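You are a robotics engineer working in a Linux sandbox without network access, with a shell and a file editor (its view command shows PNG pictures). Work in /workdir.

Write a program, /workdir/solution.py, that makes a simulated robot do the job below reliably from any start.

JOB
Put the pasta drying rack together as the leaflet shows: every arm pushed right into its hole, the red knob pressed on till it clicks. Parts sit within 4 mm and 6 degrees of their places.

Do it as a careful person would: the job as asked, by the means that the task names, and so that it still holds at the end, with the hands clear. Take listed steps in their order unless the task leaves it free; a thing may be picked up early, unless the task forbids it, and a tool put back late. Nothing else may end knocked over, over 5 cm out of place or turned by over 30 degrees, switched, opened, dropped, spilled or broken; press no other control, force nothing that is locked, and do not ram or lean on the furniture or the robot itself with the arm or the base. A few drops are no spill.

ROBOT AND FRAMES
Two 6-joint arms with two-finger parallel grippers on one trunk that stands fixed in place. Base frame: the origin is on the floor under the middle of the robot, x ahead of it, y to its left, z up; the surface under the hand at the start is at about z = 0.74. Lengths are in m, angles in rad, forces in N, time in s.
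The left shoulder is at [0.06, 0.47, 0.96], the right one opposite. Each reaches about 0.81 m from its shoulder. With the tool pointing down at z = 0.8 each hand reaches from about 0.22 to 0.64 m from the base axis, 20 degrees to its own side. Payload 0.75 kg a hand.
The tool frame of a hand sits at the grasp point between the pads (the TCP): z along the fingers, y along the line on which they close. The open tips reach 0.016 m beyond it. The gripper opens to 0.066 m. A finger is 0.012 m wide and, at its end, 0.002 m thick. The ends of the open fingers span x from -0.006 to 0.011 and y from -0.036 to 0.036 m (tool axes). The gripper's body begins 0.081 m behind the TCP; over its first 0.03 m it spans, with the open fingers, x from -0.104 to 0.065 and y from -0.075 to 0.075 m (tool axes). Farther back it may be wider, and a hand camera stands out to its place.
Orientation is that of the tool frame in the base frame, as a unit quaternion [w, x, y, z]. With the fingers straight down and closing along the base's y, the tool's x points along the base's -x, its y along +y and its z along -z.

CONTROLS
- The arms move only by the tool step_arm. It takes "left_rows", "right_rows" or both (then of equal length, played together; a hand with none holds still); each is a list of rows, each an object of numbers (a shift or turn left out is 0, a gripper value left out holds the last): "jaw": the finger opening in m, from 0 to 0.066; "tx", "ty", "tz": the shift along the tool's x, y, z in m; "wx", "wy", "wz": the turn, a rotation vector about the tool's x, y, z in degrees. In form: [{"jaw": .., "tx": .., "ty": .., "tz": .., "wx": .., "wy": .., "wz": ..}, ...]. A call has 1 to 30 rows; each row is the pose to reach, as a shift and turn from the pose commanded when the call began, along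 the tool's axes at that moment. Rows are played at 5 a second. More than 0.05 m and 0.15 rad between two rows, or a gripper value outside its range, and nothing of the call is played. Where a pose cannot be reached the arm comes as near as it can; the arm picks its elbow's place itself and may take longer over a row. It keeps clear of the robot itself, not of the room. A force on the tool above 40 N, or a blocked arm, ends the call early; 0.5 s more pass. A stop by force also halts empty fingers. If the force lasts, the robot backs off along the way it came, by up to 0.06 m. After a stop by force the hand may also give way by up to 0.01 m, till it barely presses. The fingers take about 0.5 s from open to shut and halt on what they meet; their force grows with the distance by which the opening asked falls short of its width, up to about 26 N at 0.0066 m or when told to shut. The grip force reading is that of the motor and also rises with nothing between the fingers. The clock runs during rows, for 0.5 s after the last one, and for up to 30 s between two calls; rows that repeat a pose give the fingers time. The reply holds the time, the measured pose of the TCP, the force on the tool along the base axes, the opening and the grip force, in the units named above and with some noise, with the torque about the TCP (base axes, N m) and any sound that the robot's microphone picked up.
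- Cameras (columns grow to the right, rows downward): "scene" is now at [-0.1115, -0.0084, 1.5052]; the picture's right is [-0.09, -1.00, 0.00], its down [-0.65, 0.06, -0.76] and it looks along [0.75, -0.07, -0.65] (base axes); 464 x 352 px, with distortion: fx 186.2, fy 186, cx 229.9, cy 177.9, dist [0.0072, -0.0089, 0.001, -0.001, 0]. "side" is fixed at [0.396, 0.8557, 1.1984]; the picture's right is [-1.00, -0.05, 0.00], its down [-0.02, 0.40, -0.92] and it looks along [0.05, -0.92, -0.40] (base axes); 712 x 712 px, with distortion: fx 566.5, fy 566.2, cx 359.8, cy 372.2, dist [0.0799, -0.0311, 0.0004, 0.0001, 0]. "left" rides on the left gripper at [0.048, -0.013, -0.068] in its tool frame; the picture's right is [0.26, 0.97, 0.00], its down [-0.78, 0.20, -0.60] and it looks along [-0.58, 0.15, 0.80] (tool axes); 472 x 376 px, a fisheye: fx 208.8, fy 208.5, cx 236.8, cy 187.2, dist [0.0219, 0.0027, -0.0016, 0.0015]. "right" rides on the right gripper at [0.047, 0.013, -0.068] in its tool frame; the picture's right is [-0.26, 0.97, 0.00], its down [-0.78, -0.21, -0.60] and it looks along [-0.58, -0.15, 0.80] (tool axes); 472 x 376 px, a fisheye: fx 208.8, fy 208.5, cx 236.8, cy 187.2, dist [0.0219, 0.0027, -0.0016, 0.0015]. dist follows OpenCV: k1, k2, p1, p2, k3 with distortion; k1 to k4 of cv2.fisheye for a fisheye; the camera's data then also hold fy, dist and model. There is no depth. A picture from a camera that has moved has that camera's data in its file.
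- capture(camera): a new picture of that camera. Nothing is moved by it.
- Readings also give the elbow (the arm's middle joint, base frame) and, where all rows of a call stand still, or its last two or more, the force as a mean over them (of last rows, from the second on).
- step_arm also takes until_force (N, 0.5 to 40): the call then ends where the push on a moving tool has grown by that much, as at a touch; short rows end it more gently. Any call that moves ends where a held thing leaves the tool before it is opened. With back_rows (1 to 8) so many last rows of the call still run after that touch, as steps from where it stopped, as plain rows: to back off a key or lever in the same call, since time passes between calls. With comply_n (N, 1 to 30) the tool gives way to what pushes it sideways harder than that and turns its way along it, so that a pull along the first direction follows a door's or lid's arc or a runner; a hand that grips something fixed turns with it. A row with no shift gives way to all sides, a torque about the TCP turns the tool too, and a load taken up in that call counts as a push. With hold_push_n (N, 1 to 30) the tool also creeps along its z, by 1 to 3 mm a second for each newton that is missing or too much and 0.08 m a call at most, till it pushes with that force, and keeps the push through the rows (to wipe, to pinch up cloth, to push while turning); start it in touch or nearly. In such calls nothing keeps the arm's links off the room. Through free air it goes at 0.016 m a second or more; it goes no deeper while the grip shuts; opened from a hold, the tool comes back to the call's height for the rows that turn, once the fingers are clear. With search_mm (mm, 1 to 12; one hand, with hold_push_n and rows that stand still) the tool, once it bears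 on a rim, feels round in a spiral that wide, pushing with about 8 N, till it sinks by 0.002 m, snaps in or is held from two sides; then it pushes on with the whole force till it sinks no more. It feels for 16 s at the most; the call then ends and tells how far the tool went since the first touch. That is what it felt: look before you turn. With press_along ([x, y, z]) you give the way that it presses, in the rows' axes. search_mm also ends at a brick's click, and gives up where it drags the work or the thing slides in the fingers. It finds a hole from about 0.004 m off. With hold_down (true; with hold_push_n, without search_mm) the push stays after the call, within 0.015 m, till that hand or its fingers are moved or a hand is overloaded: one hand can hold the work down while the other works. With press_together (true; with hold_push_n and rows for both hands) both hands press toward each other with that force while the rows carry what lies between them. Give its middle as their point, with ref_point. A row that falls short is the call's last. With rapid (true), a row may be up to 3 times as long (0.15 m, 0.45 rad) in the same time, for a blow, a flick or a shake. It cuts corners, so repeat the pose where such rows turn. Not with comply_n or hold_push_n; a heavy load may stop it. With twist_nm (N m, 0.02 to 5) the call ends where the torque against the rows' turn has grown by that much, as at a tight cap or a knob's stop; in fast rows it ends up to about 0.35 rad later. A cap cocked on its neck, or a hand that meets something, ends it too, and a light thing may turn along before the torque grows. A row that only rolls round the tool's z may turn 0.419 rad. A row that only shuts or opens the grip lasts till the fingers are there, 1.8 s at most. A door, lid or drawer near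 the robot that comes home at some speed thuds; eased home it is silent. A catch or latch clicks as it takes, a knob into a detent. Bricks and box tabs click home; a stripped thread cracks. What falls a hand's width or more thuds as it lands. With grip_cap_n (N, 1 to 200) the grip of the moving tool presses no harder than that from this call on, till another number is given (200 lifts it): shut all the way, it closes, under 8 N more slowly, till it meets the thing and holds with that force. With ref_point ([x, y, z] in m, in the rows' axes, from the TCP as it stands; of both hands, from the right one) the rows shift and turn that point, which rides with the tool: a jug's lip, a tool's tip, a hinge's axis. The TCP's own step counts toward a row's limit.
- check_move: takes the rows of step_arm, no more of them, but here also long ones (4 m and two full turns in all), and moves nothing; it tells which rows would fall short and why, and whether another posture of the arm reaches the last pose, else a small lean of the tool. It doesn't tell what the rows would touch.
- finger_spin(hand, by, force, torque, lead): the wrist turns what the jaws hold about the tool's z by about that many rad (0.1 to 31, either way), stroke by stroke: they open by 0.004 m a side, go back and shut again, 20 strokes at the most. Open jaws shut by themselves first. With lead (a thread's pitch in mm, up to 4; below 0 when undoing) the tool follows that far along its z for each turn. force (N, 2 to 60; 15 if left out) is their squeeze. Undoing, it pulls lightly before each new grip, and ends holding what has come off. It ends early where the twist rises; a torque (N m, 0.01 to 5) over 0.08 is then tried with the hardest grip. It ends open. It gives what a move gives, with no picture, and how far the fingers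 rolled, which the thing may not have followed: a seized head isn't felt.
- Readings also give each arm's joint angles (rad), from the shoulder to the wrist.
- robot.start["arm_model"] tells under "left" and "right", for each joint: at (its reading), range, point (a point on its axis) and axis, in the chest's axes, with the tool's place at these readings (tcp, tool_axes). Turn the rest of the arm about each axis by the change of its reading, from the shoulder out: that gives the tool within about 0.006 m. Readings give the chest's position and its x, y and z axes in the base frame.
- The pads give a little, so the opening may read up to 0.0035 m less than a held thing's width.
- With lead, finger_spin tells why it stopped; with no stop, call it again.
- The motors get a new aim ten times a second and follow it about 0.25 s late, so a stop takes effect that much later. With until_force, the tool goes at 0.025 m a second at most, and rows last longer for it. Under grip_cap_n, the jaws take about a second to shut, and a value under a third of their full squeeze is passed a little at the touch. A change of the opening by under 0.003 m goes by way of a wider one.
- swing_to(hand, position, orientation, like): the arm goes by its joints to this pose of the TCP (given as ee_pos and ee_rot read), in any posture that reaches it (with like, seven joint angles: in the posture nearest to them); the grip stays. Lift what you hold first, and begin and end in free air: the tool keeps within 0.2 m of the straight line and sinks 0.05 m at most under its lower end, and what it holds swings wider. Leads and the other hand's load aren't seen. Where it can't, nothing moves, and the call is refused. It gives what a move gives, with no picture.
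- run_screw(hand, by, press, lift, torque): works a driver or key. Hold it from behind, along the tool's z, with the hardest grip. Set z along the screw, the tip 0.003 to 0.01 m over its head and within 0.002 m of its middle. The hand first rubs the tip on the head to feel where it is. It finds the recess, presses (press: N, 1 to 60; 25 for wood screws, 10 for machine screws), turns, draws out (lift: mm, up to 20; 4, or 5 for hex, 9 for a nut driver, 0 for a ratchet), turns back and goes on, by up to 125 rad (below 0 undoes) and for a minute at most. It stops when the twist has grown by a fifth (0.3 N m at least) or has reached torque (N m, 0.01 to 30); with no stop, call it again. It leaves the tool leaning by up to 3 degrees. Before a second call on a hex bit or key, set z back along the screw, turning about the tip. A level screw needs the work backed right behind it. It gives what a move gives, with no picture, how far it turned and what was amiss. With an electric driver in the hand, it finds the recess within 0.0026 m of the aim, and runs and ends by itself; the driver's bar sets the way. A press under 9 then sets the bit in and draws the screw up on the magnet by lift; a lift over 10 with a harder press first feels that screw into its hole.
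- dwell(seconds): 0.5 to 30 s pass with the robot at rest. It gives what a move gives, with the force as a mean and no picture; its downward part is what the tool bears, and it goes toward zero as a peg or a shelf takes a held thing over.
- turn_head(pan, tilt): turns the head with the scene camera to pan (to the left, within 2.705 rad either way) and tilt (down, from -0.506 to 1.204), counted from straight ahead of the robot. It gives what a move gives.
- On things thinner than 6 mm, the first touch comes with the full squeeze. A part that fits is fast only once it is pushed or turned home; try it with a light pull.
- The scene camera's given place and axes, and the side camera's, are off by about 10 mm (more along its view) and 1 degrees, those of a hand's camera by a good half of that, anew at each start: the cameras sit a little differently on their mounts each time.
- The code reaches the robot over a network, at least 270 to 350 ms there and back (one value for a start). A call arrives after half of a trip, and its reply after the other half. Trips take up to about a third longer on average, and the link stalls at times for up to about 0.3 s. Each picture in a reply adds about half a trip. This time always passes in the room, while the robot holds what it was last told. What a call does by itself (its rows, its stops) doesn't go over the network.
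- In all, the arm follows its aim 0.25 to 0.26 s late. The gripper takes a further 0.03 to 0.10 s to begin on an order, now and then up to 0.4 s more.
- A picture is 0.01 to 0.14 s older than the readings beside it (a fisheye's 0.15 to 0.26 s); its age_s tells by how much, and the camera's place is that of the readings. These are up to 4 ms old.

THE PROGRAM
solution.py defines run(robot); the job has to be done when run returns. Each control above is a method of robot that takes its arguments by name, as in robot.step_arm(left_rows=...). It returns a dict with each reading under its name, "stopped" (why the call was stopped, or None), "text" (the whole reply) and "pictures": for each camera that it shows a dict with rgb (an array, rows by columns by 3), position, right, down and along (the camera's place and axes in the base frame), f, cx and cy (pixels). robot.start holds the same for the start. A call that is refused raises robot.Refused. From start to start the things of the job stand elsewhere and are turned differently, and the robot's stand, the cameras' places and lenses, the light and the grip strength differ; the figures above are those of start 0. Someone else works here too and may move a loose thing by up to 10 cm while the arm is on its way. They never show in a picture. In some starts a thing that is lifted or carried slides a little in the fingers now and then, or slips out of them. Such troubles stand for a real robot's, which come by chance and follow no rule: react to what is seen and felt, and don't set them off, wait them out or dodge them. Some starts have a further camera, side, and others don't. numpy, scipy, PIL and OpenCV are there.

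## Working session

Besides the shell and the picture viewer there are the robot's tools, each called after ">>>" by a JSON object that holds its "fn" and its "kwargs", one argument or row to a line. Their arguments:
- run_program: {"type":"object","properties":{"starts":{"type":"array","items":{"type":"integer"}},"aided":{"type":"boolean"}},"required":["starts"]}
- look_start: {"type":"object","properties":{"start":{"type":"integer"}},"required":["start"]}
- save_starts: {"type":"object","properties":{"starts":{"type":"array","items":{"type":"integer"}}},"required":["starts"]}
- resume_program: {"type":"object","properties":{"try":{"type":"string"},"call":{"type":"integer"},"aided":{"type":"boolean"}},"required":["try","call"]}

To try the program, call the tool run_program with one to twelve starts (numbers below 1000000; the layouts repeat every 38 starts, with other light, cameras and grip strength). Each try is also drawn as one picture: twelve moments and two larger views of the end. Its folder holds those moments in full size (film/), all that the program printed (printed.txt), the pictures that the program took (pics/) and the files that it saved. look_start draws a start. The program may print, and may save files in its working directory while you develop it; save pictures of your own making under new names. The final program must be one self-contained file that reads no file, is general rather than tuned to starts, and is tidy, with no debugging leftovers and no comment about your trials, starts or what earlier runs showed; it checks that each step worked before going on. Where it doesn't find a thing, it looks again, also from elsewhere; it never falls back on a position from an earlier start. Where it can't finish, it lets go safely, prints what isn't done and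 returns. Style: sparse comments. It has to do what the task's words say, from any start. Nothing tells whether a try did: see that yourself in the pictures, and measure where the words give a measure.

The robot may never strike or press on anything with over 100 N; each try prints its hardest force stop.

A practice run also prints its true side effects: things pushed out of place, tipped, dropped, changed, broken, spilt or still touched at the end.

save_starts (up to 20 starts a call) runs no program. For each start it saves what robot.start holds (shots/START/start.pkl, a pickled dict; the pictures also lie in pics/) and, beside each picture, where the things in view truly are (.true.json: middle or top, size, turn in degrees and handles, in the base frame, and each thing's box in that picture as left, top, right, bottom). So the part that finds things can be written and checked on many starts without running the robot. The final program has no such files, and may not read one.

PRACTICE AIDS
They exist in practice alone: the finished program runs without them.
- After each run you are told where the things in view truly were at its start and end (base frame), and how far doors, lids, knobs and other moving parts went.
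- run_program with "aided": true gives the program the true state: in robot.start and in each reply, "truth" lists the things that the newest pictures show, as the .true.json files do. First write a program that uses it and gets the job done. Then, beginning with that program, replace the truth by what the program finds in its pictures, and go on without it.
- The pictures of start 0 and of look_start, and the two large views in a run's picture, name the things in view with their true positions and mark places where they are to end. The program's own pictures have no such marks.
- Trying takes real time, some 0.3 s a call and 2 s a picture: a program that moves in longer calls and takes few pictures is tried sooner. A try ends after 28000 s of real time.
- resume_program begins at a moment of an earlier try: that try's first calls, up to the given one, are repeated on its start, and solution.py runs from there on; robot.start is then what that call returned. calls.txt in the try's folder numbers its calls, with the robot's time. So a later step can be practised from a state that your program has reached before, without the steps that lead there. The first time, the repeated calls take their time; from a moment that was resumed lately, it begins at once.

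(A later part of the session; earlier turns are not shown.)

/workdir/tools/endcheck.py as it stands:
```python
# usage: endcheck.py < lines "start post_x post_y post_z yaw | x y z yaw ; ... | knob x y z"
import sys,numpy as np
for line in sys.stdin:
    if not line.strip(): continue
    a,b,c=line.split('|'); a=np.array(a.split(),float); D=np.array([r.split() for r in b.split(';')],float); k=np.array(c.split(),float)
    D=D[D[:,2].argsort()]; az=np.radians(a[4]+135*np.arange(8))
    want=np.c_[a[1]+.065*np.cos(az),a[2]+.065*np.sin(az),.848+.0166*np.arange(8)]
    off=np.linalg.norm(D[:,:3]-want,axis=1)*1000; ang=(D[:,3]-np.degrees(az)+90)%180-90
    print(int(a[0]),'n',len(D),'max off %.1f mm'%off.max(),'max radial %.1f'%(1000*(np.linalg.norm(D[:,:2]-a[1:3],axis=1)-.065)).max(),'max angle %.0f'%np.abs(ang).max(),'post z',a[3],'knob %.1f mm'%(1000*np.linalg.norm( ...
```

>>> {"fn": "run_program", "kwargs": {
  "starts": [1173,1174,1175,1176,1177,1178,1179,1180,1181,1182,1183,1184],
  "aided": false
}}

```text
start 1173: the program ran to its end; ended at 1346 s after 812 calls; force stops 0; side effects: none; picture: runs/089_start1173/film.png
truly, at the start (base frame, m): rack foot middle [0.534, -0.107, 0.753], turned -36.0 degrees; rack post middle [0.645, 0.06, 0.862], turned -87.0 degrees; drying arm middle [0.324, 0.199, 0.77], turned -83.0 degrees; drying arm middle [0.341, -0.362, 0.77], turned -90.0 degrees; drying arm middle [0.372, 0.205, 0.77], turned -83.0 degrees; drying arm middle [0.389, -0.362, 0.77], turned -90.0 degrees; drying arm middle [0.419, 0.211, 0.77], turned -83.0 degrees; drying arm middle [0.437, -0.361, 0.77], turned -90.0 degrees; drying arm middle [0.467, 0.217, 0.77], turned -83.0 degrees; drying arm middle [0.485, -0.361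, 0.77], turned -90.0 degrees; top knob middle [0.614, -0.296, 0.773], turned -18.0 degrees; drying board middle [0.449, 0.215, 0.756], turned -83.0 degrees; drying board middle [0.465, -0.361, 0.754], turned -90.0 degrees
truly, at the end (base frame, m): rack foot middle [0.478, -0.013, 0.753], turned -28.0 degrees; rack post middle [0.478, -0.013, 0.867], turned -117.0 degrees; drying arm middle [0.541, 0.007, 0.865], turned 17.0 degrees; drying arm middle [0.449, -0.073, 0.848], turned 64.0 degrees; drying arm middle [0.459, 0.05, 0.964], turned -73.0 degrees; drying arm middle [0.507, 0.047, 0.914], turned -116.0 degrees; drying arm middle [0.414, -0.032, 0.931], turned -164.0 degrees; drying arm middle [0.537, -0.043, 0.947], turned 153.0 degrees; drying arm middle [0.497, -0.077, 0.898], turned 107.0 degrees; drying arm middle [0.419, 0.017, 0.881], turned -27.0 degrees; top knob middle [0.478, -0.013, 1.0], turned 57.0 degrees; drying board middle [0.466, -0.361, 0.754], turned -90.0 degrees
The rack is put together.

start 1174: the program ran to its end; ended at 1251 s after 730 calls; force stops 0; side effects: none; picture: runs/089_start1174/film.png
truly, at the start (base frame, m): rack foot middle [0.547, 0.029, 0.753], turned 177.0 degrees; rack post middle [0.325, 0.338, 0.862], turned 131.0 degrees; drying arm middle [0.399, 0.28, 0.77], turned -90.0 degrees; drying arm middle [0.397, -0.26, 0.77], turned -111.0 degrees; drying arm middle [0.447, 0.28, 0.77], turned -90.0 degrees; drying arm middle [0.442, -0.277, 0.77], turned -111.0 degrees; drying arm middle [0.495, 0.28, 0.77], turned -90.0 degrees; drying arm middle [0.487, -0.294, 0.77], turned -111.0 degrees; drying arm middle [0.543, 0.28, 0.77], turned -90.0 degrees; drying arm middle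 [0.531, -0.311, 0.77], turned -111.0 degrees; top knob middle [0.597, -0.406, 0.773], turned 172.0 degrees; drying board middle [0.525, 0.28, 0.756], turned -90.0 degrees
truly, at the end (base frame, m): rack foot middle [0.471, -0.007, 0.753], turned 106.0 degrees; rack post middle [0.471, -0.007, 0.867], turned 16.0 degrees; drying arm middle [0.535, 0.009, 0.848], turned 14.0 degrees; drying arm middle [0.501, 0.052, 0.898], turned -117.0 degrees; drying arm middle [0.407, -0.024, 0.914], turned -165.0 degrees; drying arm middle [0.44, -0.066, 0.964], turned -118.0 degrees; drying arm middle [0.455, 0.057, 0.947], turned -76.0 degrees; drying arm middle [0.529, -0.038, 0.931], turned -28.0 degrees; drying arm middle [0.489, -0.071, 0.881], turned 106.0 degrees; drying arm middle [0.412, 0.024, 0.865], turned 152.0 degrees; top knob middle [0.471, -0.007, 1.0], turned -85.0 degrees; drying board middle [0.514, -0.305, 0.754], turned -111.0 degrees
The rack is put together.

start 1175: the program ran to its end; ended at 1248 s after 754 calls; force stops 0; side effects: none; picture: runs/089_start1175/film.png
truly, at the start (base frame, m): rack foot middle [0.468, -0.082, 0.753], turned -112.0 degrees; rack post middle [0.285, 0.245, 0.862], turned -53.0 degrees; drying arm middle [0.362, 0.21, 0.77], turned -86.0 degrees; drying arm middle [0.376, -0.353, 0.77], turned -92.0 degrees; drying arm middle [0.41, 0.213, 0.77], turned -86.0 degrees; drying arm middle [0.424, -0.355, 0.77], turned -92.0 degrees; drying arm middle [0.458, 0.216, 0.77], turned -86.0 degrees; drying arm middle [0.472, -0.357, 0.77], turned -92.0 degrees; drying arm middle [0.506, 0.219, 0.77], turned -86.0 degrees; drying arm middle [0.52, -0.359, 0.77], turned -92.0 degrees; top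 knob middle [0.675, -0.311, 0.761], turned 167.0 degrees; drying board middle [0.488, 0.218, 0.756], turned -86.0 degrees; drying board middle [0.5, -0.358, 0.754], turned -92.0 degrees
truly, at the end (base frame, m): rack foot middle [0.468, -0.01, 0.753], turned -122.0 degrees; rack post middle [0.468, -0.01, 0.867], turned -122.0 degrees; drying arm middle [0.533, 0.004, 0.865], turned 12.0 degrees; drying arm middle [0.411, 0.024, 0.881], turned -30.0 degrees; drying arm middle [0.455, 0.055, 0.964], turned -78.0 degrees; drying arm middle [0.502, 0.047, 0.914], turned -121.0 degrees; drying arm middle [0.404, -0.024, 0.931], turned 13.0 degrees; drying arm middle [0.435, -0.067, 0.848], turned 60.0 degrees; drying arm middle [0.483, -0.074, 0.898], turned 103.0 degrees; drying arm middle [0.525, -0.043, 0.947], turned -31.0 degrees; top knob middle [0.468, -0.01, 1.0], turned -136.0 degrees; drying board middle [0.502, -0.358, 0.754], turned -92.0 degrees
The rack is put together.

start 1176: the program ran to its end; ended at 468 s after 253 calls; force stops 4, the hardest at 41 N; side effects: none; picture: runs/089_start1176/film.png
truly, at the start (base frame, m): rack foot middle [0.463, 0.039, 0.753], turned 64.0 degrees; rack post middle [0.514, 0.187, 0.862], turned -2.0 degrees; drying arm middle [0.299, 0.38, 0.77], turned -90.0 degrees; drying arm middle [0.333, -0.183, 0.77], turned -96.0 degrees; drying arm middle [0.347, 0.38, 0.77], turned -90.0 degrees; drying arm middle [0.381, -0.189, 0.77], turned -96.0 degrees; drying arm middle [0.395, 0.38, 0.77], turned -90.0 degrees; drying arm middle [0.429, -0.194, 0.77], turned -96.0 degrees; drying arm middle [0.443, 0.38, 0.77], turned -90.0 degrees; drying arm middle [0.476, -0.199, 0.77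], turned -96.0 degrees; top knob middle [0.603, -0.257, 0.773], turned 158.0 degrees; drying board middle [0.457, -0.197, 0.754], turned -96.0 degrees; drying board middle [0.425, 0.38, 0.756], turned -90.0 degrees
truly, at the end (base frame, m): rack foot middle [0.463, 0.039, 0.753], turned 64.0 degrees; rack post middle [0.47, 0.306, 0.776], turned -76.0 degrees; drying arm middle [0.3, 0.379, 0.77], turned -90.0 degrees; drying arm middle [0.333, -0.183, 0.77], turned -96.0 degrees; drying arm middle [0.348, 0.379, 0.77], turned -90.0 degrees; drying arm middle [0.381, -0.189, 0.77], turned -96.0 degrees; drying arm middle [0.396, 0.379, 0.77], turned -90.0 degrees; drying arm middle [0.429, -0.194, 0.77], turned -96.0 degrees; drying arm middle [0.445, 0.38, 0.77], turned -91.0 degrees; drying arm middle [0.476, -0.199, 0.77], turned -96.0 degrees; top knob middle [0.603, -0.257, 0.773], turned 158.0 degrees; drying board middle [0.426, 0.38, 0.756], turned -90.0 degrees
Stopped because no post was found. Not done: fitting the post, fitting arm 1, fitting arm 2, fitting arm 3, fitting arm 4, fitting arm 5, fitting arm 6, fitting arm 7, fitting arm 8, pressing on the knob.

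start 1177: the program ran to its end; ended at 1336 s after 762 calls; force stops 5, the hardest at 40 N; side effects: none; picture: runs/089_start1177/film.png
truly, at the start (base frame, m): rack foot middle [0.556, -0.019, 0.753], turned 146.0 degrees; rack post middle [0.771, 0.147, 0.862], turned -28.0 degrees; drying arm middle [0.448, 0.297, 0.77], turned -78.0 degrees; drying arm middle [0.465, -0.255, 0.77], turned -94.0 degrees; drying arm middle [0.495, 0.307, 0.77], turned -78.0 degrees; drying arm middle [0.513, -0.258, 0.77], turned -94.0 degrees; drying arm middle [0.542, 0.316, 0.77], turned -78.0 degrees; drying arm middle [0.561, -0.262, 0.77], turned -94.0 degrees; drying arm middle [0.589, 0.326, 0.77], turned -78.0 degrees; drying arm middle [0.609, -0.265, 0.77], turned -94.0 degrees; top knob middle [0.717, -0.209, 0.773], turned 139.0 degrees; drying board middle [0.572, 0.323, 0.756], turned -78.0 degrees
truly, at the end (base frame, m): rack foot middle [0.474, -0.002, 0.753], turned 60.0 degrees; rack post middle [0.474, -0.002, 0.867], turned -120.0 degrees; drying arm middle [0.49, -0.067, 0.898], turned -76.0 degrees; drying arm middle [0.417, 0.031, 0.881], turned 150.0 degrees; drying arm middle [0.459, 0.062, 0.964], turned -77.0 degrees; drying arm middle [0.443, -0.061, 0.848], turned -119.0 degrees; drying arm middle [0.539, 0.013, 0.865], turned 13.0 degrees; drying arm middle [0.507, 0.055, 0.914], turned 60.0 degrees; drying arm middle [0.41, -0.019, 0.931], turned 15.0 degrees; drying arm middle [0.532, -0.036, 0.947], turned -30.0 degrees; top knob middle [0.474, -0.002, 1.0], turned 153.0 degrees
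The rack is put together.

start 1178: the program ran to its end; ended at 1328 s after 770 calls; force stops 0; side effects: none; picture: runs/089_start1178/film.png
truly, at the start (base frame, m): rack foot middle [0.412, 0.001, 0.753], turned 110.0 degrees; rack post middle [0.695, 0.236, 0.862], turned -60.0 degrees; drying arm middle [0.393, 0.295, 0.77], turned -99.0 degrees; drying arm middle [0.424, -0.346, 0.77], turned -64.0 degrees; drying arm middle [0.44, 0.288, 0.77], turned -99.0 degrees; drying arm middle [0.467, -0.324, 0.77], turned -64.0 degrees; drying arm middle [0.488, 0.281, 0.77], turned -99.0 degrees; drying arm middle [0.51, -0.303, 0.77], turned -64.0 degrees; drying arm middle [0.535, 0.273, 0.77], turned -99.0 degrees; drying arm middle [0.554, -0.282, 0.77], turned -64.0 degrees; top knob middle [0.616, -0.248, 0.773], turned 112.0 degrees; drying board middle [0.518, 0.276, 0.756], turned -99.0 degrees; drying board middle [0.536, -0.291, 0.754], turned -64.0 degrees
truly, at the end (base frame, m): rack foot middle [0.445, -0.005, 0.753], turned 49.0 degrees; rack post middle [0.445, -0.005, 0.867], turned -130.0 degrees; drying arm middle [0.511, 0.0, 0.865], turned 4.0 degrees; drying arm middle [0.394, 0.037, 0.881], turned 140.0 degrees; drying arm middle [0.441, 0.061, 0.964], turned 94.0 degrees; drying arm middle [0.403, -0.057, 0.848], turned -129.0 degrees; drying arm middle [0.449, -0.071, 0.898], turned 94.0 degrees; drying arm middle [0.487, 0.046, 0.914], turned 51.0 degrees; drying arm middle [0.379, -0.012, 0.931], turned 6.0 degrees; drying arm middle [0.496, -0.048, 0.947], turned -40.0 degrees; top knob middle [0.445, -0.005, 1.0], turned 162.0 degrees
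The rack is put together.

start 1179: the program ran to its end; ended at 1296 s after 750 calls; force stops 0; side effects: none; picture: runs/089_start1179/film.png
truly, at the start (base frame, m): rack foot middle [0.599, -0.068, 0.753], turned 26.0 degrees; rack post middle [0.58, 0.299, 0.874], turned -107.0 degrees; drying arm middle [0.333, 0.178, 0.77], turned -71.0 degrees; drying arm middle [0.351, -0.37, 0.77], turned -90.0 degrees; drying arm middle [0.379, 0.193, 0.77], turned -71.0 degrees; drying arm middle [0.399, -0.37, 0.77], turned -90.0 degrees; drying arm middle [0.424, 0.209, 0.77], turned -71.0 degrees; drying arm middle [0.447, -0.37, 0.77], turned -90.0 degrees; drying arm middle [0.469, 0.225, 0.77], turned -71.0 degrees; drying arm middle [0.495, -0.37, 0.77], turned -90.0 degrees; top knob middle [0.65, -0.32, 0.761], turned 125.0 degrees; drying board middle [0.453, 0.219, 0.756], turned -71.0 degrees; drying board middle [0.475, -0.37, 0.754], turned -90.0 degrees
truly, at the end (base frame, m): rack foot middle [0.471, -0.009, 0.753], turned -33.0 degrees; rack post middle [0.471, -0.009, 0.867], turned -123.0 degrees; drying arm middle [0.459, 0.056, 0.964], turned -79.0 degrees; drying arm middle [0.436, -0.066, 0.848], turned 59.0 degrees; drying arm middle [0.406, -0.021, 0.931], turned 10.0 degrees; drying arm middle [0.414, 0.025, 0.881], turned -31.0 degrees; drying arm middle [0.484, -0.074, 0.898], turned -78.0 degrees; drying arm middle [0.526, -0.045, 0.947], turned 147.0 degrees; drying arm middle [0.536, 0.003, 0.865], turned -169.0 degrees; drying arm middle [0.506, 0.047, 0.914], turned -122.0 degrees; top knob middle [0.471, -0.009, 1.0], turned 135.0 degrees; drying board middle [0.475, -0.37, 0.754], turned -90.0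 degrees
The rack is put together.

start 1180: the program ran to its end; ended at 1358 s after 760 calls; force stops 0; side effects: none; picture: runs/089_start1180/film.png
truly, at the start (base frame, m): rack foot middle [0.388, 0.034, 0.753], turned -103.0 degrees; rack post middle [0.661, 0.045, 0.862], turned 81.0 degrees; drying arm middle [0.315, 0.308, 0.77], turned -86.0 degrees; drying arm middle [0.343, -0.256, 0.77], turned -87.0 degrees; drying arm middle [0.363, 0.312, 0.77], turned -86.0 degrees; drying arm middle [0.391, -0.254, 0.77], turned -87.0 degrees; drying arm middle [0.411, 0.315, 0.77], turned -86.0 degrees; drying arm middle [0.439, -0.251, 0.77], turned -87.0 degrees; drying arm middle [0.459, 0.319, 0.77], turned -86.0 degrees; drying arm middle [0.487, -0.249, 0.77], turned -87.0 degrees; top knob middle [0.658, -0.237, 0.761], turned 89.0 degrees; drying board middle [0.441, 0.318, 0.756], turned -86.0 degrees; drying board middle [0.467, -0.25, 0.754], turned -87.0 degrees
truly, at the end (base frame, m): rack foot middle [0.456, -0.006, 0.753], turned -168.0 degrees; rack post middle [0.456, -0.006, 0.867], turned 12.0 degrees; drying arm middle [0.521, 0.006, 0.848], turned 10.0 degrees; drying arm middle [0.401, 0.031, 0.865], turned -33.0 degrees; drying arm middle [0.443, 0.059, 0.947], turned 102.0 degrees; drying arm middle [0.492, 0.05, 0.898], turned 57.0 degrees; drying arm middle [0.468, -0.071, 0.881], turned -80.0 degrees; drying arm middle [0.419, -0.061, 0.964], turned -124.0 degrees; drying arm middle [0.391, -0.019, 0.914], turned -169.0 degrees; drying arm middle [0.51, -0.044, 0.931], turned -35.0 degrees; top knob middle [0.456, -0.006, 1.0], turned 102.0 degrees; drying board middle [0.44, 0.318, 0.756],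 turned -86.0 degrees; drying board middle [0.471, -0.249, 0.754], turned -87.0 degrees
The rack is put together.

start 1181: the program ran to its end; ended at 1351 s after 807 calls; force stops 1, the hardest at 40 N; side effects: none; picture: runs/089_start1181/film.png
truly, at the start (base frame, m): rack foot middle [0.547, 0.104, 0.753], turned 2.0 degrees; rack post middle [0.427, 0.226, 0.862], turned -167.0 degrees; drying arm middle [0.469, 0.308, 0.77], turned -87.0 degrees; drying arm middle [0.479, -0.259, 0.77], turned -93.0 degrees; drying arm middle [0.517, 0.311, 0.77], turned -87.0 degrees; drying arm middle [0.527, -0.261, 0.77], turned -93.0 degrees; drying arm middle [0.565, 0.314, 0.77], turned -87.0 degrees; drying arm middle [0.575, -0.264, 0.77], turned -93.0 degrees; drying arm middle [0.613, 0.317, 0.77], turned -87.0 degrees; drying arm middle [0.623, -0.266, 0.77], turned -93.0 degrees; top knob middle [0.73, -0.298, 0.773], turned 30.0 degrees; drying board middle [0.595, 0.316, 0.756], turned -87.0 degrees; drying board middle [0.603, -0.265, 0.754], turned -93.0 degrees
truly, at the end (base frame, m): rack foot middle [0.467, -0.012, 0.753], turned -73.0 degrees; rack post middle [0.467, -0.012, 0.867], turned 17.0 degrees; drying arm middle [0.484, -0.076, 0.881], turned 105.0 degrees; drying arm middle [0.497, 0.047, 0.898], turned -117.0 degrees; drying arm middle [0.531, 0.006, 0.848], turned -164.0 degrees; drying arm middle [0.408, 0.018, 0.865], turned 153.0 degrees; drying arm middle [0.403, -0.03, 0.914], turned 16.0 degrees; drying arm middle [0.526, -0.042, 0.931], turned -26.0 degrees; drying arm middle [0.449, 0.052, 0.947], turned -75.0 degrees; drying arm middle [0.436, -0.071, 0.964], turned -118.0 degrees; top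 knob middle [0.467, -0.012, 1.0], turned 45.0 degrees
The rack is put together.

start 1182: the program ran to its end; ended at 1161 s after 636 calls; force stops 0; side effects: none; picture: runs/089_start1182/film.png
truly, at the start (base frame, m): rack foot middle [0.451, 0.028, 0.753], turned -68.0 degrees; rack post middle [0.609, 0.153, 0.862], turned 158.0 degrees; drying arm middle [0.411, 0.304, 0.77], turned -88.0 degrees; drying arm middle [0.414, -0.197, 0.77], turned -113.0 degrees; drying arm middle [0.459, 0.306, 0.77], turned -88.0 degrees; drying arm middle [0.458, -0.216, 0.77], turned -113.0 degrees; drying arm middle [0.507, 0.307, 0.77], turned -88.0 degrees; drying arm middle [0.502, -0.235, 0.77], turned -113.0 degrees; drying arm middle [0.555, 0.308, 0.77], turned -88.0 degrees; drying arm middle [0.546, -0.254, 0.77], turned -113.0 degrees; top knob middle [0.626, -0.32, 0.773], turned 14.0 degrees; drying board middle [0.537, 0.308, 0.756], turned -88.0 degrees; drying board middle [0.528, -0.246, 0.754], turned -113.0 degrees
truly, at the end (base frame, m): rack foot middle [0.462, 0.031, 0.753], turned -165.0 degrees; rack post middle [0.462, 0.031, 0.867], turned 15.0 degrees; drying arm middle [0.527, 0.048, 0.848], turned 14.0 degrees; drying arm middle [0.493, 0.09, 0.898], turned -118.0 degrees; drying arm middle [0.399, 0.013, 0.914], turned 16.0 degrees; drying arm middle [0.43, -0.027, 0.964], turned -119.0 degrees; drying arm middle [0.446, 0.095, 0.947], turned -76.0 degrees; drying arm middle [0.519, -0.002, 0.931], turned -31.0 degrees; drying arm middle [0.478, -0.033, 0.881], turned 104.0 degrees; drying arm middle [0.404, 0.063, 0.865], turned 151.0 degrees; top knob middle [0.462, 0.031, 1.0], turned 14.0 degrees
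The rack is put together.

start 1183: the program ran to its end; ended at 1289 s after 737 calls; force stops 0; side effects: none; picture: runs/089_start1183/film.png
truly, at the start (base frame, m): rack foot middle [0.555, -0.079, 0.753], turned -137.0 degrees; rack post middle [0.646, 0.076, 0.862], turned -164.0 degrees; drying arm middle [0.325, 0.224, 0.77], turned -89.0 degrees; drying arm middle [0.335, -0.376, 0.77], turned -84.0 degrees; drying arm middle [0.373, 0.225, 0.77], turned -89.0 degrees; drying arm middle [0.383, -0.371, 0.77], turned -84.0 degrees; drying arm middle [0.421, 0.225, 0.77], turned -89.0 degrees; drying arm middle [0.43, -0.367, 0.77], turned -84.0 degrees; drying arm middle [0.469, 0.225, 0.77], turned -89.0 degrees; drying arm middle [0.478, -0.362, 0.77], turned -84.0 degrees; top knob middle [0.605, -0.394, 0.773], turned 122.0 degrees; drying board middle [0.451, 0.225, 0.756], turned -89.0 degrees
truly, at the end (base frame, m): rack foot middle [0.455, -0.006, 0.753], turned -119.0 degrees; rack post middle [0.455, -0.006, 0.867], turned -119.0 degrees; drying arm middle [0.519, 0.011, 0.865], turned 15.0 degrees; drying arm middle [0.425, -0.065, 0.848], turned 63.0 degrees; drying arm middle [0.438, 0.058, 0.964], turned -76.0 degrees; drying arm middle [0.396, 0.024, 0.881], turned -27.0 degrees; drying arm middle [0.391, -0.023, 0.931], turned 15.0 degrees; drying arm middle [0.514, -0.036, 0.947], turned 153.0 degrees; drying arm middle [0.472, -0.07, 0.898], turned 105.0 degrees; drying arm middle [0.488, 0.052, 0.914], turned -120.0 degrees; top knob middle [0.455, -0.006, 1.0], turned 107.0 degrees; drying board middle [0.458, -0.364, 0.754], turned -84.0 degrees
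The rack is put together.

start 1184: the program ran to its end; ended at 1439 s after 818 calls; force stops 0; side effects: none; picture: runs/089_start1184/film.png
truly, at the start (base frame, m): rack foot middle [0.511, 0.115, 0.753], turned 180.0 degrees; rack post middle [0.638, 0.08, 0.862], turned -158.0 degrees; drying arm middle [0.399, 0.376, 0.77], turned -91.0 degrees; drying arm middle [0.406, -0.173, 0.77], turned -107.0 degrees; drying arm middle [0.447, 0.375, 0.77], turned -91.0 degrees; drying arm middle [0.452, -0.188, 0.77], turned -107.0 degrees; drying arm middle [0.495, 0.375, 0.77], turned -91.0 degrees; drying arm middle [0.498, -0.202, 0.77], turned -107.0 degrees; drying arm middle [0.543, 0.374, 0.77], turned -91.0 degrees; drying arm middle [0.544, -0.216, 0.77], turned -107.0 degrees; top knob middle [0.618, -0.183, 0.773], turned 30.0 degrees; drying board middle [0.525, 0.374, 0.756], turned -91.0 degrees; drying board middle [0.524, -0.21, 0.754], turned -107.0 degrees
truly, at the end (base frame, m): rack foot middle [0.463, 0.051, 0.753], turned 137.0 degrees; rack post middle [0.463, 0.051, 0.867], turned -133.0 degrees; drying arm middle [0.53, 0.054, 0.865], turned 2.0 degrees; drying arm middle [0.511, 0.006, 0.947], turned -43.0 degrees; drying arm middle [0.397, 0.049, 0.931], turned -178.0 degrees; drying arm middle [0.508, 0.1, 0.914], turned 48.0 degrees; drying arm middle [0.467, -0.015, 0.898], turned 93.0 degrees; drying arm middle [0.413, 0.095, 0.881], turned 139.0 degrees; drying arm middle [0.463, 0.117, 0.964], turned -90.0 degrees; drying arm middle [0.419, 0.002, 0.848], turned -132.0 degrees; top knob middle [0.463, 0.051, 1.0], turned 52.0 degrees; drying board middle [0.523, 0.374, 0.756], turned -91.0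 degrees
The rack is put together.
```

```bash
cd /workdir && python3 tools/endcheck.py <<'E'
1173 0.478 -0.013 0.867 -117 | 0.541 0.007 0.865 17; 0.449 -0.073 0.848 64; 0.459 0.05 0.964 -73; 0.507 0.047 0.914 -116; 0.414 -0.032 0.931 -164; 0.537 -0.043 0.947 153; 0.497 -0.077 0.898 107; 0.419 0.017 0.881 -27 | 0.478 -0.013 1.0
1174 0.471 -0.007 0.867 16 | 0.535 0.009 0.848 14; 0.501 0.052 0.898 -117; 0.407 -0.024 0.914 -165; 0.44 -0.066 0.964 -118; 0.455 0.057 0.947 -76; 0.529 -0.038 0.931 -28; 0.489 -0.071 0.881 106; 0.412 0.024 0.865 152 | 0.471 -0.007 1.0
1175 0.468 -0.01 0.867 -122 | 0.533 0.004 0.865 12; 0.411 0.024 0.881 -30; 0.455 0.055 0.964 -78; 0.502 0.047 0.914 -121; 0.404 -0.024 0.931 13; 0.435 -0.067 0.848 60; 0.483 -0.074 0.898 103; 0.525 -0.043 0.947 -31 | 0.468 -0.01 1.0
1177 0.474 -0.002 0.867 -120 | 0.49 -0.067 0.898 -76; 0.417 0.031 0.881 150; 0.459 0.062 0.964 -77; 0.443 -0.061 0.848 -119; 0.539 0.013 0.865 13; 0.507 0.055 0.914 60; 0.41 -0.019 0.931 15; 0.532 -0.036 0.947 -30 | 0.474 -0.002 1.0
1178 0.445 -0.005 0.867 -130 | 0.511 0.0 0.865 4; 0.394 0.037 0.881 140; 0.441 0.061 0.964 94; 0.403 -0.057 0.848 -129; 0.449 -0.071 0.898 94; 0.487 0.046 0.914 51; 0.379 -0.012 0.931 6; 0.496 -0.048 0.947 -40 | 0.445 -0.005 1.0
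1179 0.471 -0.009 0.867 -123 | 0.459 0.056 0.964 -79; 0.436 -0.066 0.848 59; 0.406 -0.021 0.931 10; 0.414 0.025 0.881 -31; 0.484 -0.074 0.898 -78; 0.526 -0.045 0.947 147; 0.536 0.003 0.865 -169; 0.506 0.047 0.914 -122 | 0.471 -0.009 1.0
1180 0.456 -0.006 0.867 12 | 0.521 0.006 0.848 10; 0.401 0.031 0.865 -33; 0.443 0.059 0.947 102; 0.492 0.05 0.898 57; 0.468 -0.071 0.881 -80; 0.419 -0.061 0.964 -124; 0.391 -0.019 0.914 -169; 0.51 -0.044 0.931 -35 | 0.456 -0.006 1.0
1181 0.467 -0.012 0.867 17 | 0.484 -0.076 0.881 105; 0.497 0.047 0.898 -117; 0.531 0.006 0.848 -164; 0.408 0.018 0.865 153; 0.403 -0.03 0.914 16; 0.526 -0.042 0.931 -26; 0.449 0.052 0.947 -75; 0.436 -0.071 0.964 -118 | 0.467 -0.012 1.0
1182 0.462 0.031 0.867 15 | 0.527 0.048 0.848 14; 0.493 0.09 0.898 -118; 0.399 0.013 0.914 16; 0.43 -0.027 0.964 -119; 0.446 0.095 0.947 -76; 0.519 -0.002 0.931 -31; 0.478 -0.033 0.881 104; 0.404 0.063 0.865 151 | 0.462 0.031 1.0
1183 0.455 -0.006 0.867 -119 | 0.519 0.011 0.865 15; 0.425 -0.065 0.848 63; 0.438 0.058 0.964 -76; 0.396 0.024 0.881 -27; 0.391 -0.023 0.931 15; 0.514 -0.036 0.947 153; 0.472 -0.07 0.898 105; 0.488 0.052 0.914 -120 | 0.455 -0.006 1.0
1184 0.463 0.051 0.867 -133 | 0.53 0.054 0.865 2; 0.511 0.006 0.947 -43; 0.397 0.049 0.931 -178; 0.508 0.1 0.914 48; 0.467 -0.015 0.898 93; 0.413 0.095 0.881 139; 0.463 0.117 0.964 -90; 0.419 0.002 0.848 -132 | 0.463 0.051 1.0
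E
cat runs/089_start1176/calls.txt | awk '{printf "%s:%s:%s ", $1,$2,$4} END{print ""}' | fold -w 220; ls runs/089_start1176/pics | grep -v json | tr '\n' ' '
```

```text
1173 n 8 max off 2.4 mm max radial 1.8 max angle 2 post z 0.867 knob 0.0 mm
1174 n 8 max off 2.6 mm max radial 1.6 max angle 2 post z 0.867 knob 0.0 mm
1175 n 8 max off 2.4 mm max radial 1.5 max angle 2 post z 0.867 knob 0.0 mm
1177 n 8 max off 3.1 mm max radial 2.2 max angle 2 post z 0.867 knob 0.0 mm
1178 n 8 max off 2.2 mm max radial 1.8 max angle 1 post z 0.867 knob 0.0 mm
1179 n 8 max off 2.9 mm max radial 1.9 max angle 2 post z 0.867 knob 0.0 mm
1180 n 8 max off 2.6 mm max radial 1.6 max angle 2 post z 0.867 knob 0.0 mm
1181 n 8 max off 2.7 mm max radial 1.6 max angle 2 post z 0.867 knob 0.0 mm
1182 n 8 max off 3.1 mm max radial 2.2 max angle 2 post z 0.867 knob 0.0 mm
1183 n 8 max off 2.7 mm max radial 1.7 max angle 2 post z 0.867 knob 0.0 mm
1184 n 8 max off 2.5 mm max radial 2.1 max angle 2 post z 0.867 knob 0.0 mm
1:1.3:step_arm 2:4.4:step_arm 3:6.3:swing_to 4:8.3:swing_to 5:9.9:swing_to 6:11.1:step_arm 7:11.4:capture 8:14.7:step_arm 9:15.0:capture 10:18.4:turn_head 11:18.7:capture 12:23.6:swing_to 13:25.2:swing_to 14:25.6:capture
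 15:30.0:swing_to 16:30.3:capture 17:35.0:swing_to 18:35.3:capture 19:39.1:swing_to 20:39.4:capture 21:42.4:swing_to 22:42.7:capture 23:46.8:swing_to 24:48.5:swing_to 25:50.1:swing_to 26:51.5:swing_to 27:51.8:capture 28:
55.0:swing_to 29:55.3:capture 30:59.1:swing_to 31:59.4:capture 32:63.6:swing_to 33:63.9:capture 34:68.0:swing_to 35:68.3:capture 36:71.7:swing_to 37:73.3:swing_to 38:74.5:capture 39:77.9:capture 40:83.4:swing_to 41:85.2:
swing_to 42:85.5:capture 43:89.9:swing_to 44:91.0:swing_to 45:91.3:capture 46:94.6:capture 47:98.1:step_arm 48:98.4:capture 49:99.9:step_arm 50:101.3:step_arm 51:103.6:step_arm 52:104.8:step_arm 53:107.4:step_arm 54:107.
8:capture 55:111.7:swing_to 56:113.4:swing_to 57:113.7:capture 58:118.5:step_arm 59:119.5:swing_to 60:121.5:step_arm 61:122.7:step_arm 62:124.3:swing_to 63:125.8:swing_to 64:127.6:swing_to 65:129.3:swing_to 66:129.6:capt
ure 67:135.6:swing_to 68:137.4:swing_to 69:139.7:step_arm 70:140.0:capture 71:145.8:swing_to 72:146.1:capture 73:150.6:capture 74:154.3:step_arm 75:154.6:capture 76:156.1:step_arm 77:157.3:step_arm 78:159.0:step_arm 79:1
60.0:swing_to 80:162.1:step_arm 81:164.1:step_arm 82:165.3:step_arm 83:167.1:swing_to 84:168.8:swing_to 85:169.1:capture 86:175.6:swing_to 87:175.9:capture 88:181.8:swing_to 89:182.1:capture 90:186.8:capture 91:190.8:ste
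p_arm 92:191.1:capture 93:192.5:step_arm 94:193.7:step_arm 95:194.9:step_arm 96:196.4:step_arm 97:197.4:swing_to 98:198.6:step_arm 99:200.7:step_arm 100:201.9:step_arm 101:203.7:swing_to 102:205.4:swing_to 103:205.7:capt
ure 104:211.4:turn_head 105:211.7:capture 106:214.6:turn_head 107:214.8:capture 108:217.2:swing_to 109:217.6:capture 110:219.4:swing_to 111:221.6:swing_to 112:223.3:swing_to 113:223.7:capture 114:225.6:swing_to 115:227.2
:swing_to 116:229.8:swing_to 117:231.5:swing_to 118:231.8:capture 119:238.1:swing_to 120:240.2:swing_to 121:241.5:swing_to 122:241.9:capture 123:245.9:step_arm 124:247.9:step_arm 125:249.1:step_arm 126:251.3:swing_to 127
:252.9:turn_head 128:253.2:capture 129:257.1:turn_head 130:257.4:capture 131:260.1:turn_head 132:260.5:capture 133:262.9:swing_to 134:263.2:capture 135:265.1:swing_to 136:267.3:swing_to 137:268.9:swing_to 138:269.2:captu
re 139:271.1:swing_to 140:272.8:swing_to 141:275.2:swing_to 142:276.7:swing_to 143:277.0:capture 144:279.7:step_arm 145:280.9:step_arm 146:282.5:swing_to 147:284.1:swing_to 148:285.7:turn_head 149:286.0:capture 150:291.5
:swing_to 151:293.3:swing_to 152:293.6:capture 153:298.9:swing_to 154:299.2:capture 155:303.2:capture 156:306.4:step_arm 157:306.7:capture 158:308.1:step_arm 159:309.3:step_arm 160:311.0:step_arm 161:312.1:swing_to 162:3
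13.7:step_arm 163:315.7:step_arm 164:316.9:step_arm 165:318.7:swing_to 166:320.5:swing_to 167:320.8:capture 168:325.8:swing_to 169:327.6:swing_to 170:327.9:capture 171:332.5:swing_to 172:332.8:capture 173:335.9:capture 1
74:339.8:step_arm 175:340.1:capture 176:341.6:step_arm 177:342.8:step_arm 178:344.0:step_arm 179:345.4:step_arm 180:346.5:swing_to 181:347.7:step_arm 182:349.7:step_arm 183:350.9:step_arm 184:352.7:swing_to 185:354.5:swi
ng_to 186:354.8:capture 187:359.1:turn_head 188:359.5:capture 189:362.1:turn_head 190:362.5:capture 191:364.9:swing_to 192:365.2:capture 193:367.1:swing_to 194:369.3:swing_to 195:371.0:swing_to 196:371.3:capture 197:373.
3:swing_to 198:374.9:swing_to 199:377.4:swing_to 200:379.0:swing_to 201:379.3:capture 202:384.1:swing_to 203:384.4:capture 204:387.4:step_arm 205:389.5:step_arm 206:390.7:step_arm 207:392.5:swing_to 208:394.2:swing_to 20
9:395.9:turn_head 210:396.2:capture 211:401.2:turn_head 212:401.6:capture 213:404.3:turn_head 214:404.6:capture 215:407.0:swing_to 216:407.3:capture 217:409.1:swing_to 218:411.3:swing_to 219:412.9:swing_to 220:413.2:capt
ure 221:415.1:swing_to 222:416.8:swing_to 223:419.3:swing_to 224:421.1:swing_to 225:421.4:capture 226:425.4:step_arm 227:426.6:step_arm 228:428.5:swing_to 229:430.3:swing_to 230:431.9:turn_head 231:432.2:capture 232:437.
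5:turn_head 233:437.8:capture 234:440.6:turn_head 235:440.9:capture 236:443.2:swing_to 237:443.6:capture 238:445.4:swing_to 239:447.7:swing_to 240:449.3:swing_to 241:449.6:capture 242:451.7:swing_to 243:453.3:swing_to 24
4:455.5:swing_to 245:455.8:capture 246:457.6:swing_to 247:459.9:swing_to 248:461.5:swing_to 249:461.8:capture 250:463.7:swing_to 251:465.4:swing_to 252:467.0:step_arm 253:468.2:step_arm 
000_left.png 000_right.png 000_scene.png 000_side.png 008_left.png 011_right.png 014_scene.png 018_right.png 020_right.png 023_right.png 026_right.png 029_right.png 035_left.png 038_left.png 040_left.png 043_left.png 045_left.png 049_scene.png 050_scene.png 054_left.png 058_left.png 059_left.png 062_left.png 069_left.png 073_right.png 084_scene.png 089_left.png 092_left.png 093_left.png 096_left.png 107_scene.png 109_left.png 112_left.png 113_left.png 115_left.png 128_scene.png 130_scene.png 132_scene.png 134_left.png 138_left.png 144_left.png 149_left.png 156_scene.png 158_scene.png 160_scene.png 162_left.png 166_left.png 172_left.png 178_scene.png 181_left.png 183_left.png 184_left.png 187_left.png 198_scene.png 201_left.png 203_left.png 204_left.png 207_left.png 218_scene.png 220_scene.png 222_scene.png 224_left.png 228_left.png 233_left.png 236_left.png 243_scene.png 245_scene.png 247_scene.png 249_left.png 253_left.png 258_left.png 265_scene.png 267_scene.png 269_scene.png 271_left.png 275_left.png 279_right.png 283_right.png 
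```

View /workdir/runs/089_start1176/film.png

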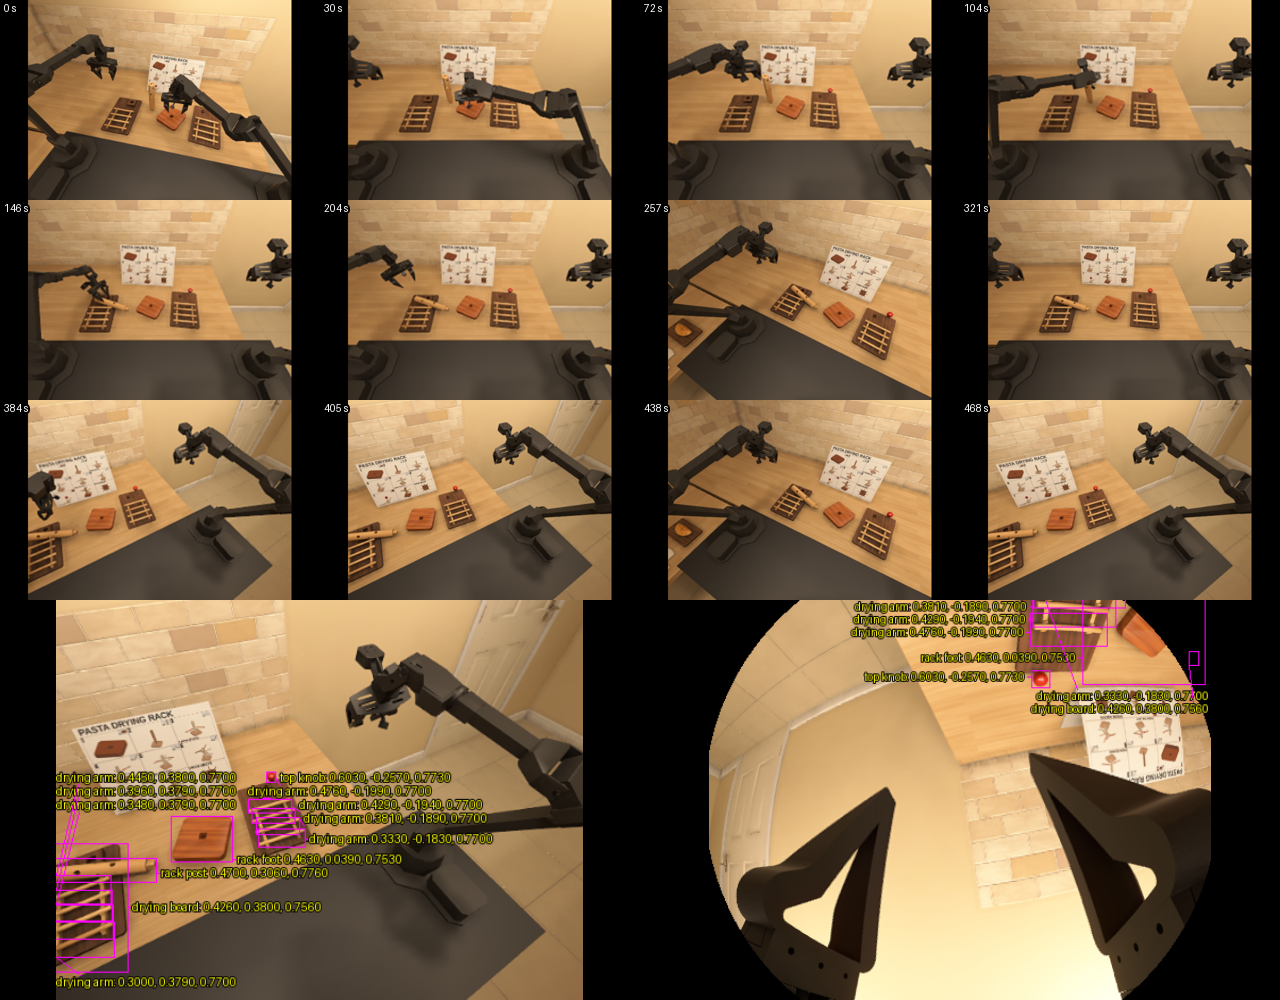

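```bash
cd /workdir; cat tmp/r2.py; python3 tmp/r2.py 089_start1176 058_left 059_left 062_left 069_left 073_right 084_scene 089_left 092_left 096_left; sed -n 385,450p src/g_job.py
```

```text
import sys,cv2,numpy as np
run=sys.argv[1]; names=sys.argv[2:]
ims=[cv2.imread(f'/workdir/runs/{run}/pics/{n}.png') for n in names]
h,w=376,472; cols=3
S=np.zeros(((len(ims)+cols-1)//cols*h,cols*w,3),np.uint8)
for k,(im,n) in enumerate(zip(ims,names)):
    cv2.putText(im,n,(3,14),0,0.5,(0,255,0),1)
    S[k//cols*h:k//cols*h+im.shape[0],k%cols*w:k%cols*w+im.shape[1]]=im
cv2.imwrite('/workdir/tmp/a.png',S)
        lift = 0.05 if arm.part is POST else 0.09
        q, ease = arm.ease([[frame(Z * up) @ T for up in (lift, 0.002)] for T in poses])
        room = self.room(arm, q[:, 1], arm.part.jaw, ignore=("other arm",))
        k = np.argmin(cost - 2 * ease + 200 * (0.004 - room).clip(0) + 100 * (ease < 0.02))
        if ease[k] < 0:
            raise Trouble(f"the {arm.part.name} can't be put back")
        arm.travel(q[k, 0])
        arm.settle(frame(Z * 0.022) @ poses[k], 0.002)
        arm.slide(frame(Z * 0.002) @ poses[k], step=0.004, free=False)
        self.let_go(arm, arm.part)

    # -------------------------------------------------------- the steps

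    def bring(self, arm, holes, see, side, elevation, distance):
        """Sets up the other hand to watch, then carries the held part to the hole."""
        watcher, part = self.other(arm), arm.part
        seen = site = None
        for _ in range(4):
            options = holes()
            cost, q = self.entries(arm, part, inv(arm.held), options)
            k = cost.argmin()
            if cost[k] > 50:
                raise Stuck(f"the {part.name} can't be brought to its hole like this")
            H = options[k][1]
            if seen is not None and norm(gap(H, before)[:3]) < 0.015 and norm(gap(H, before)[3:]) < 0.3:
                break
            before, hand = H, arm.forward(q[k, 0])
            target = apply(H, -Z * 0.025) + Z * 0.02 if part is DOWEL else H[:3, 3]
            self.watch(watcher, target, heading(hand[:3, 2]) + side * watcher.flip[1], elevation, distance,
                       np.vstack(arm.body(q[k], arm.width, arm.load)))
            site, seen = see(watcher)
        arm.travel(q[k, 0])
        return watcher, site, seen, inv(site) @ H

    def see_foot(self, arm, learn=False):
        view = arm.look()
        fit = locate(view, foot_shape, self.foot, view.doubt(self.foot, 0.02, 0.07), "foot", True)
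        foot = view.upright(fit.pose, FOOT_TOP)
        if learn:
            shift = foot[:3, 3] - self.foot[:3, 3]
            self.skew = self.skew + shift
            self.correct(shift, foot[:3, 3], np.inf)
        self.foot = foot
        return foot, fit.pose

    def work_place(self):
        """The place for the foot that suits both arms best, with a clear way to it and room to turn."""
        start = self.foot[:3, 3]
        places = lattice(np.arange(0.38, 0.6, 0.01), np.arange(-0.14, 0.15, 0.01), [FOOT_TOP])
        ways = start + (places - start)[:, None] * np.linspace(0.3, 1, 8)[:, None]
        room = {f"board {k}": norm((np.abs(apply(inv(T), ways)[..., :2]) - half).clip(0), axis=2)
                for k, (T, half) in enumerate(self.slabs[1:])}
        room.update({name: norm(ways[..., None, :2] - balls[:, :2], axis=3).min(2) - 0.02
                     for name, balls in self.bodies.items() if name != "rack"})
        cost = norm((places[:, :2] - HOME) * [1.5, 1], axis=1)
        cost += 10 * (0.126 - np.min([*room.values(), np.ones(ways.shape[:2])], 0)).clip(0).max(1)
        lasting = [r[:, -1] for name, r in room.items() if not name.startswith("post")]
        return places[np.argmin(cost + 0.5 * (0.17 - np.min([*lasting, np.ones(len(places))], 0)).clip(0))]

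    def astray(self):
        return (self.work_place() - self.rack[:3, 3]) * [1, 1, 0]

    def place_foot(self):
        """Slides the foot until the head sees it where both hands can work at it."""
        self.survey()
        for _ in range(3):
```

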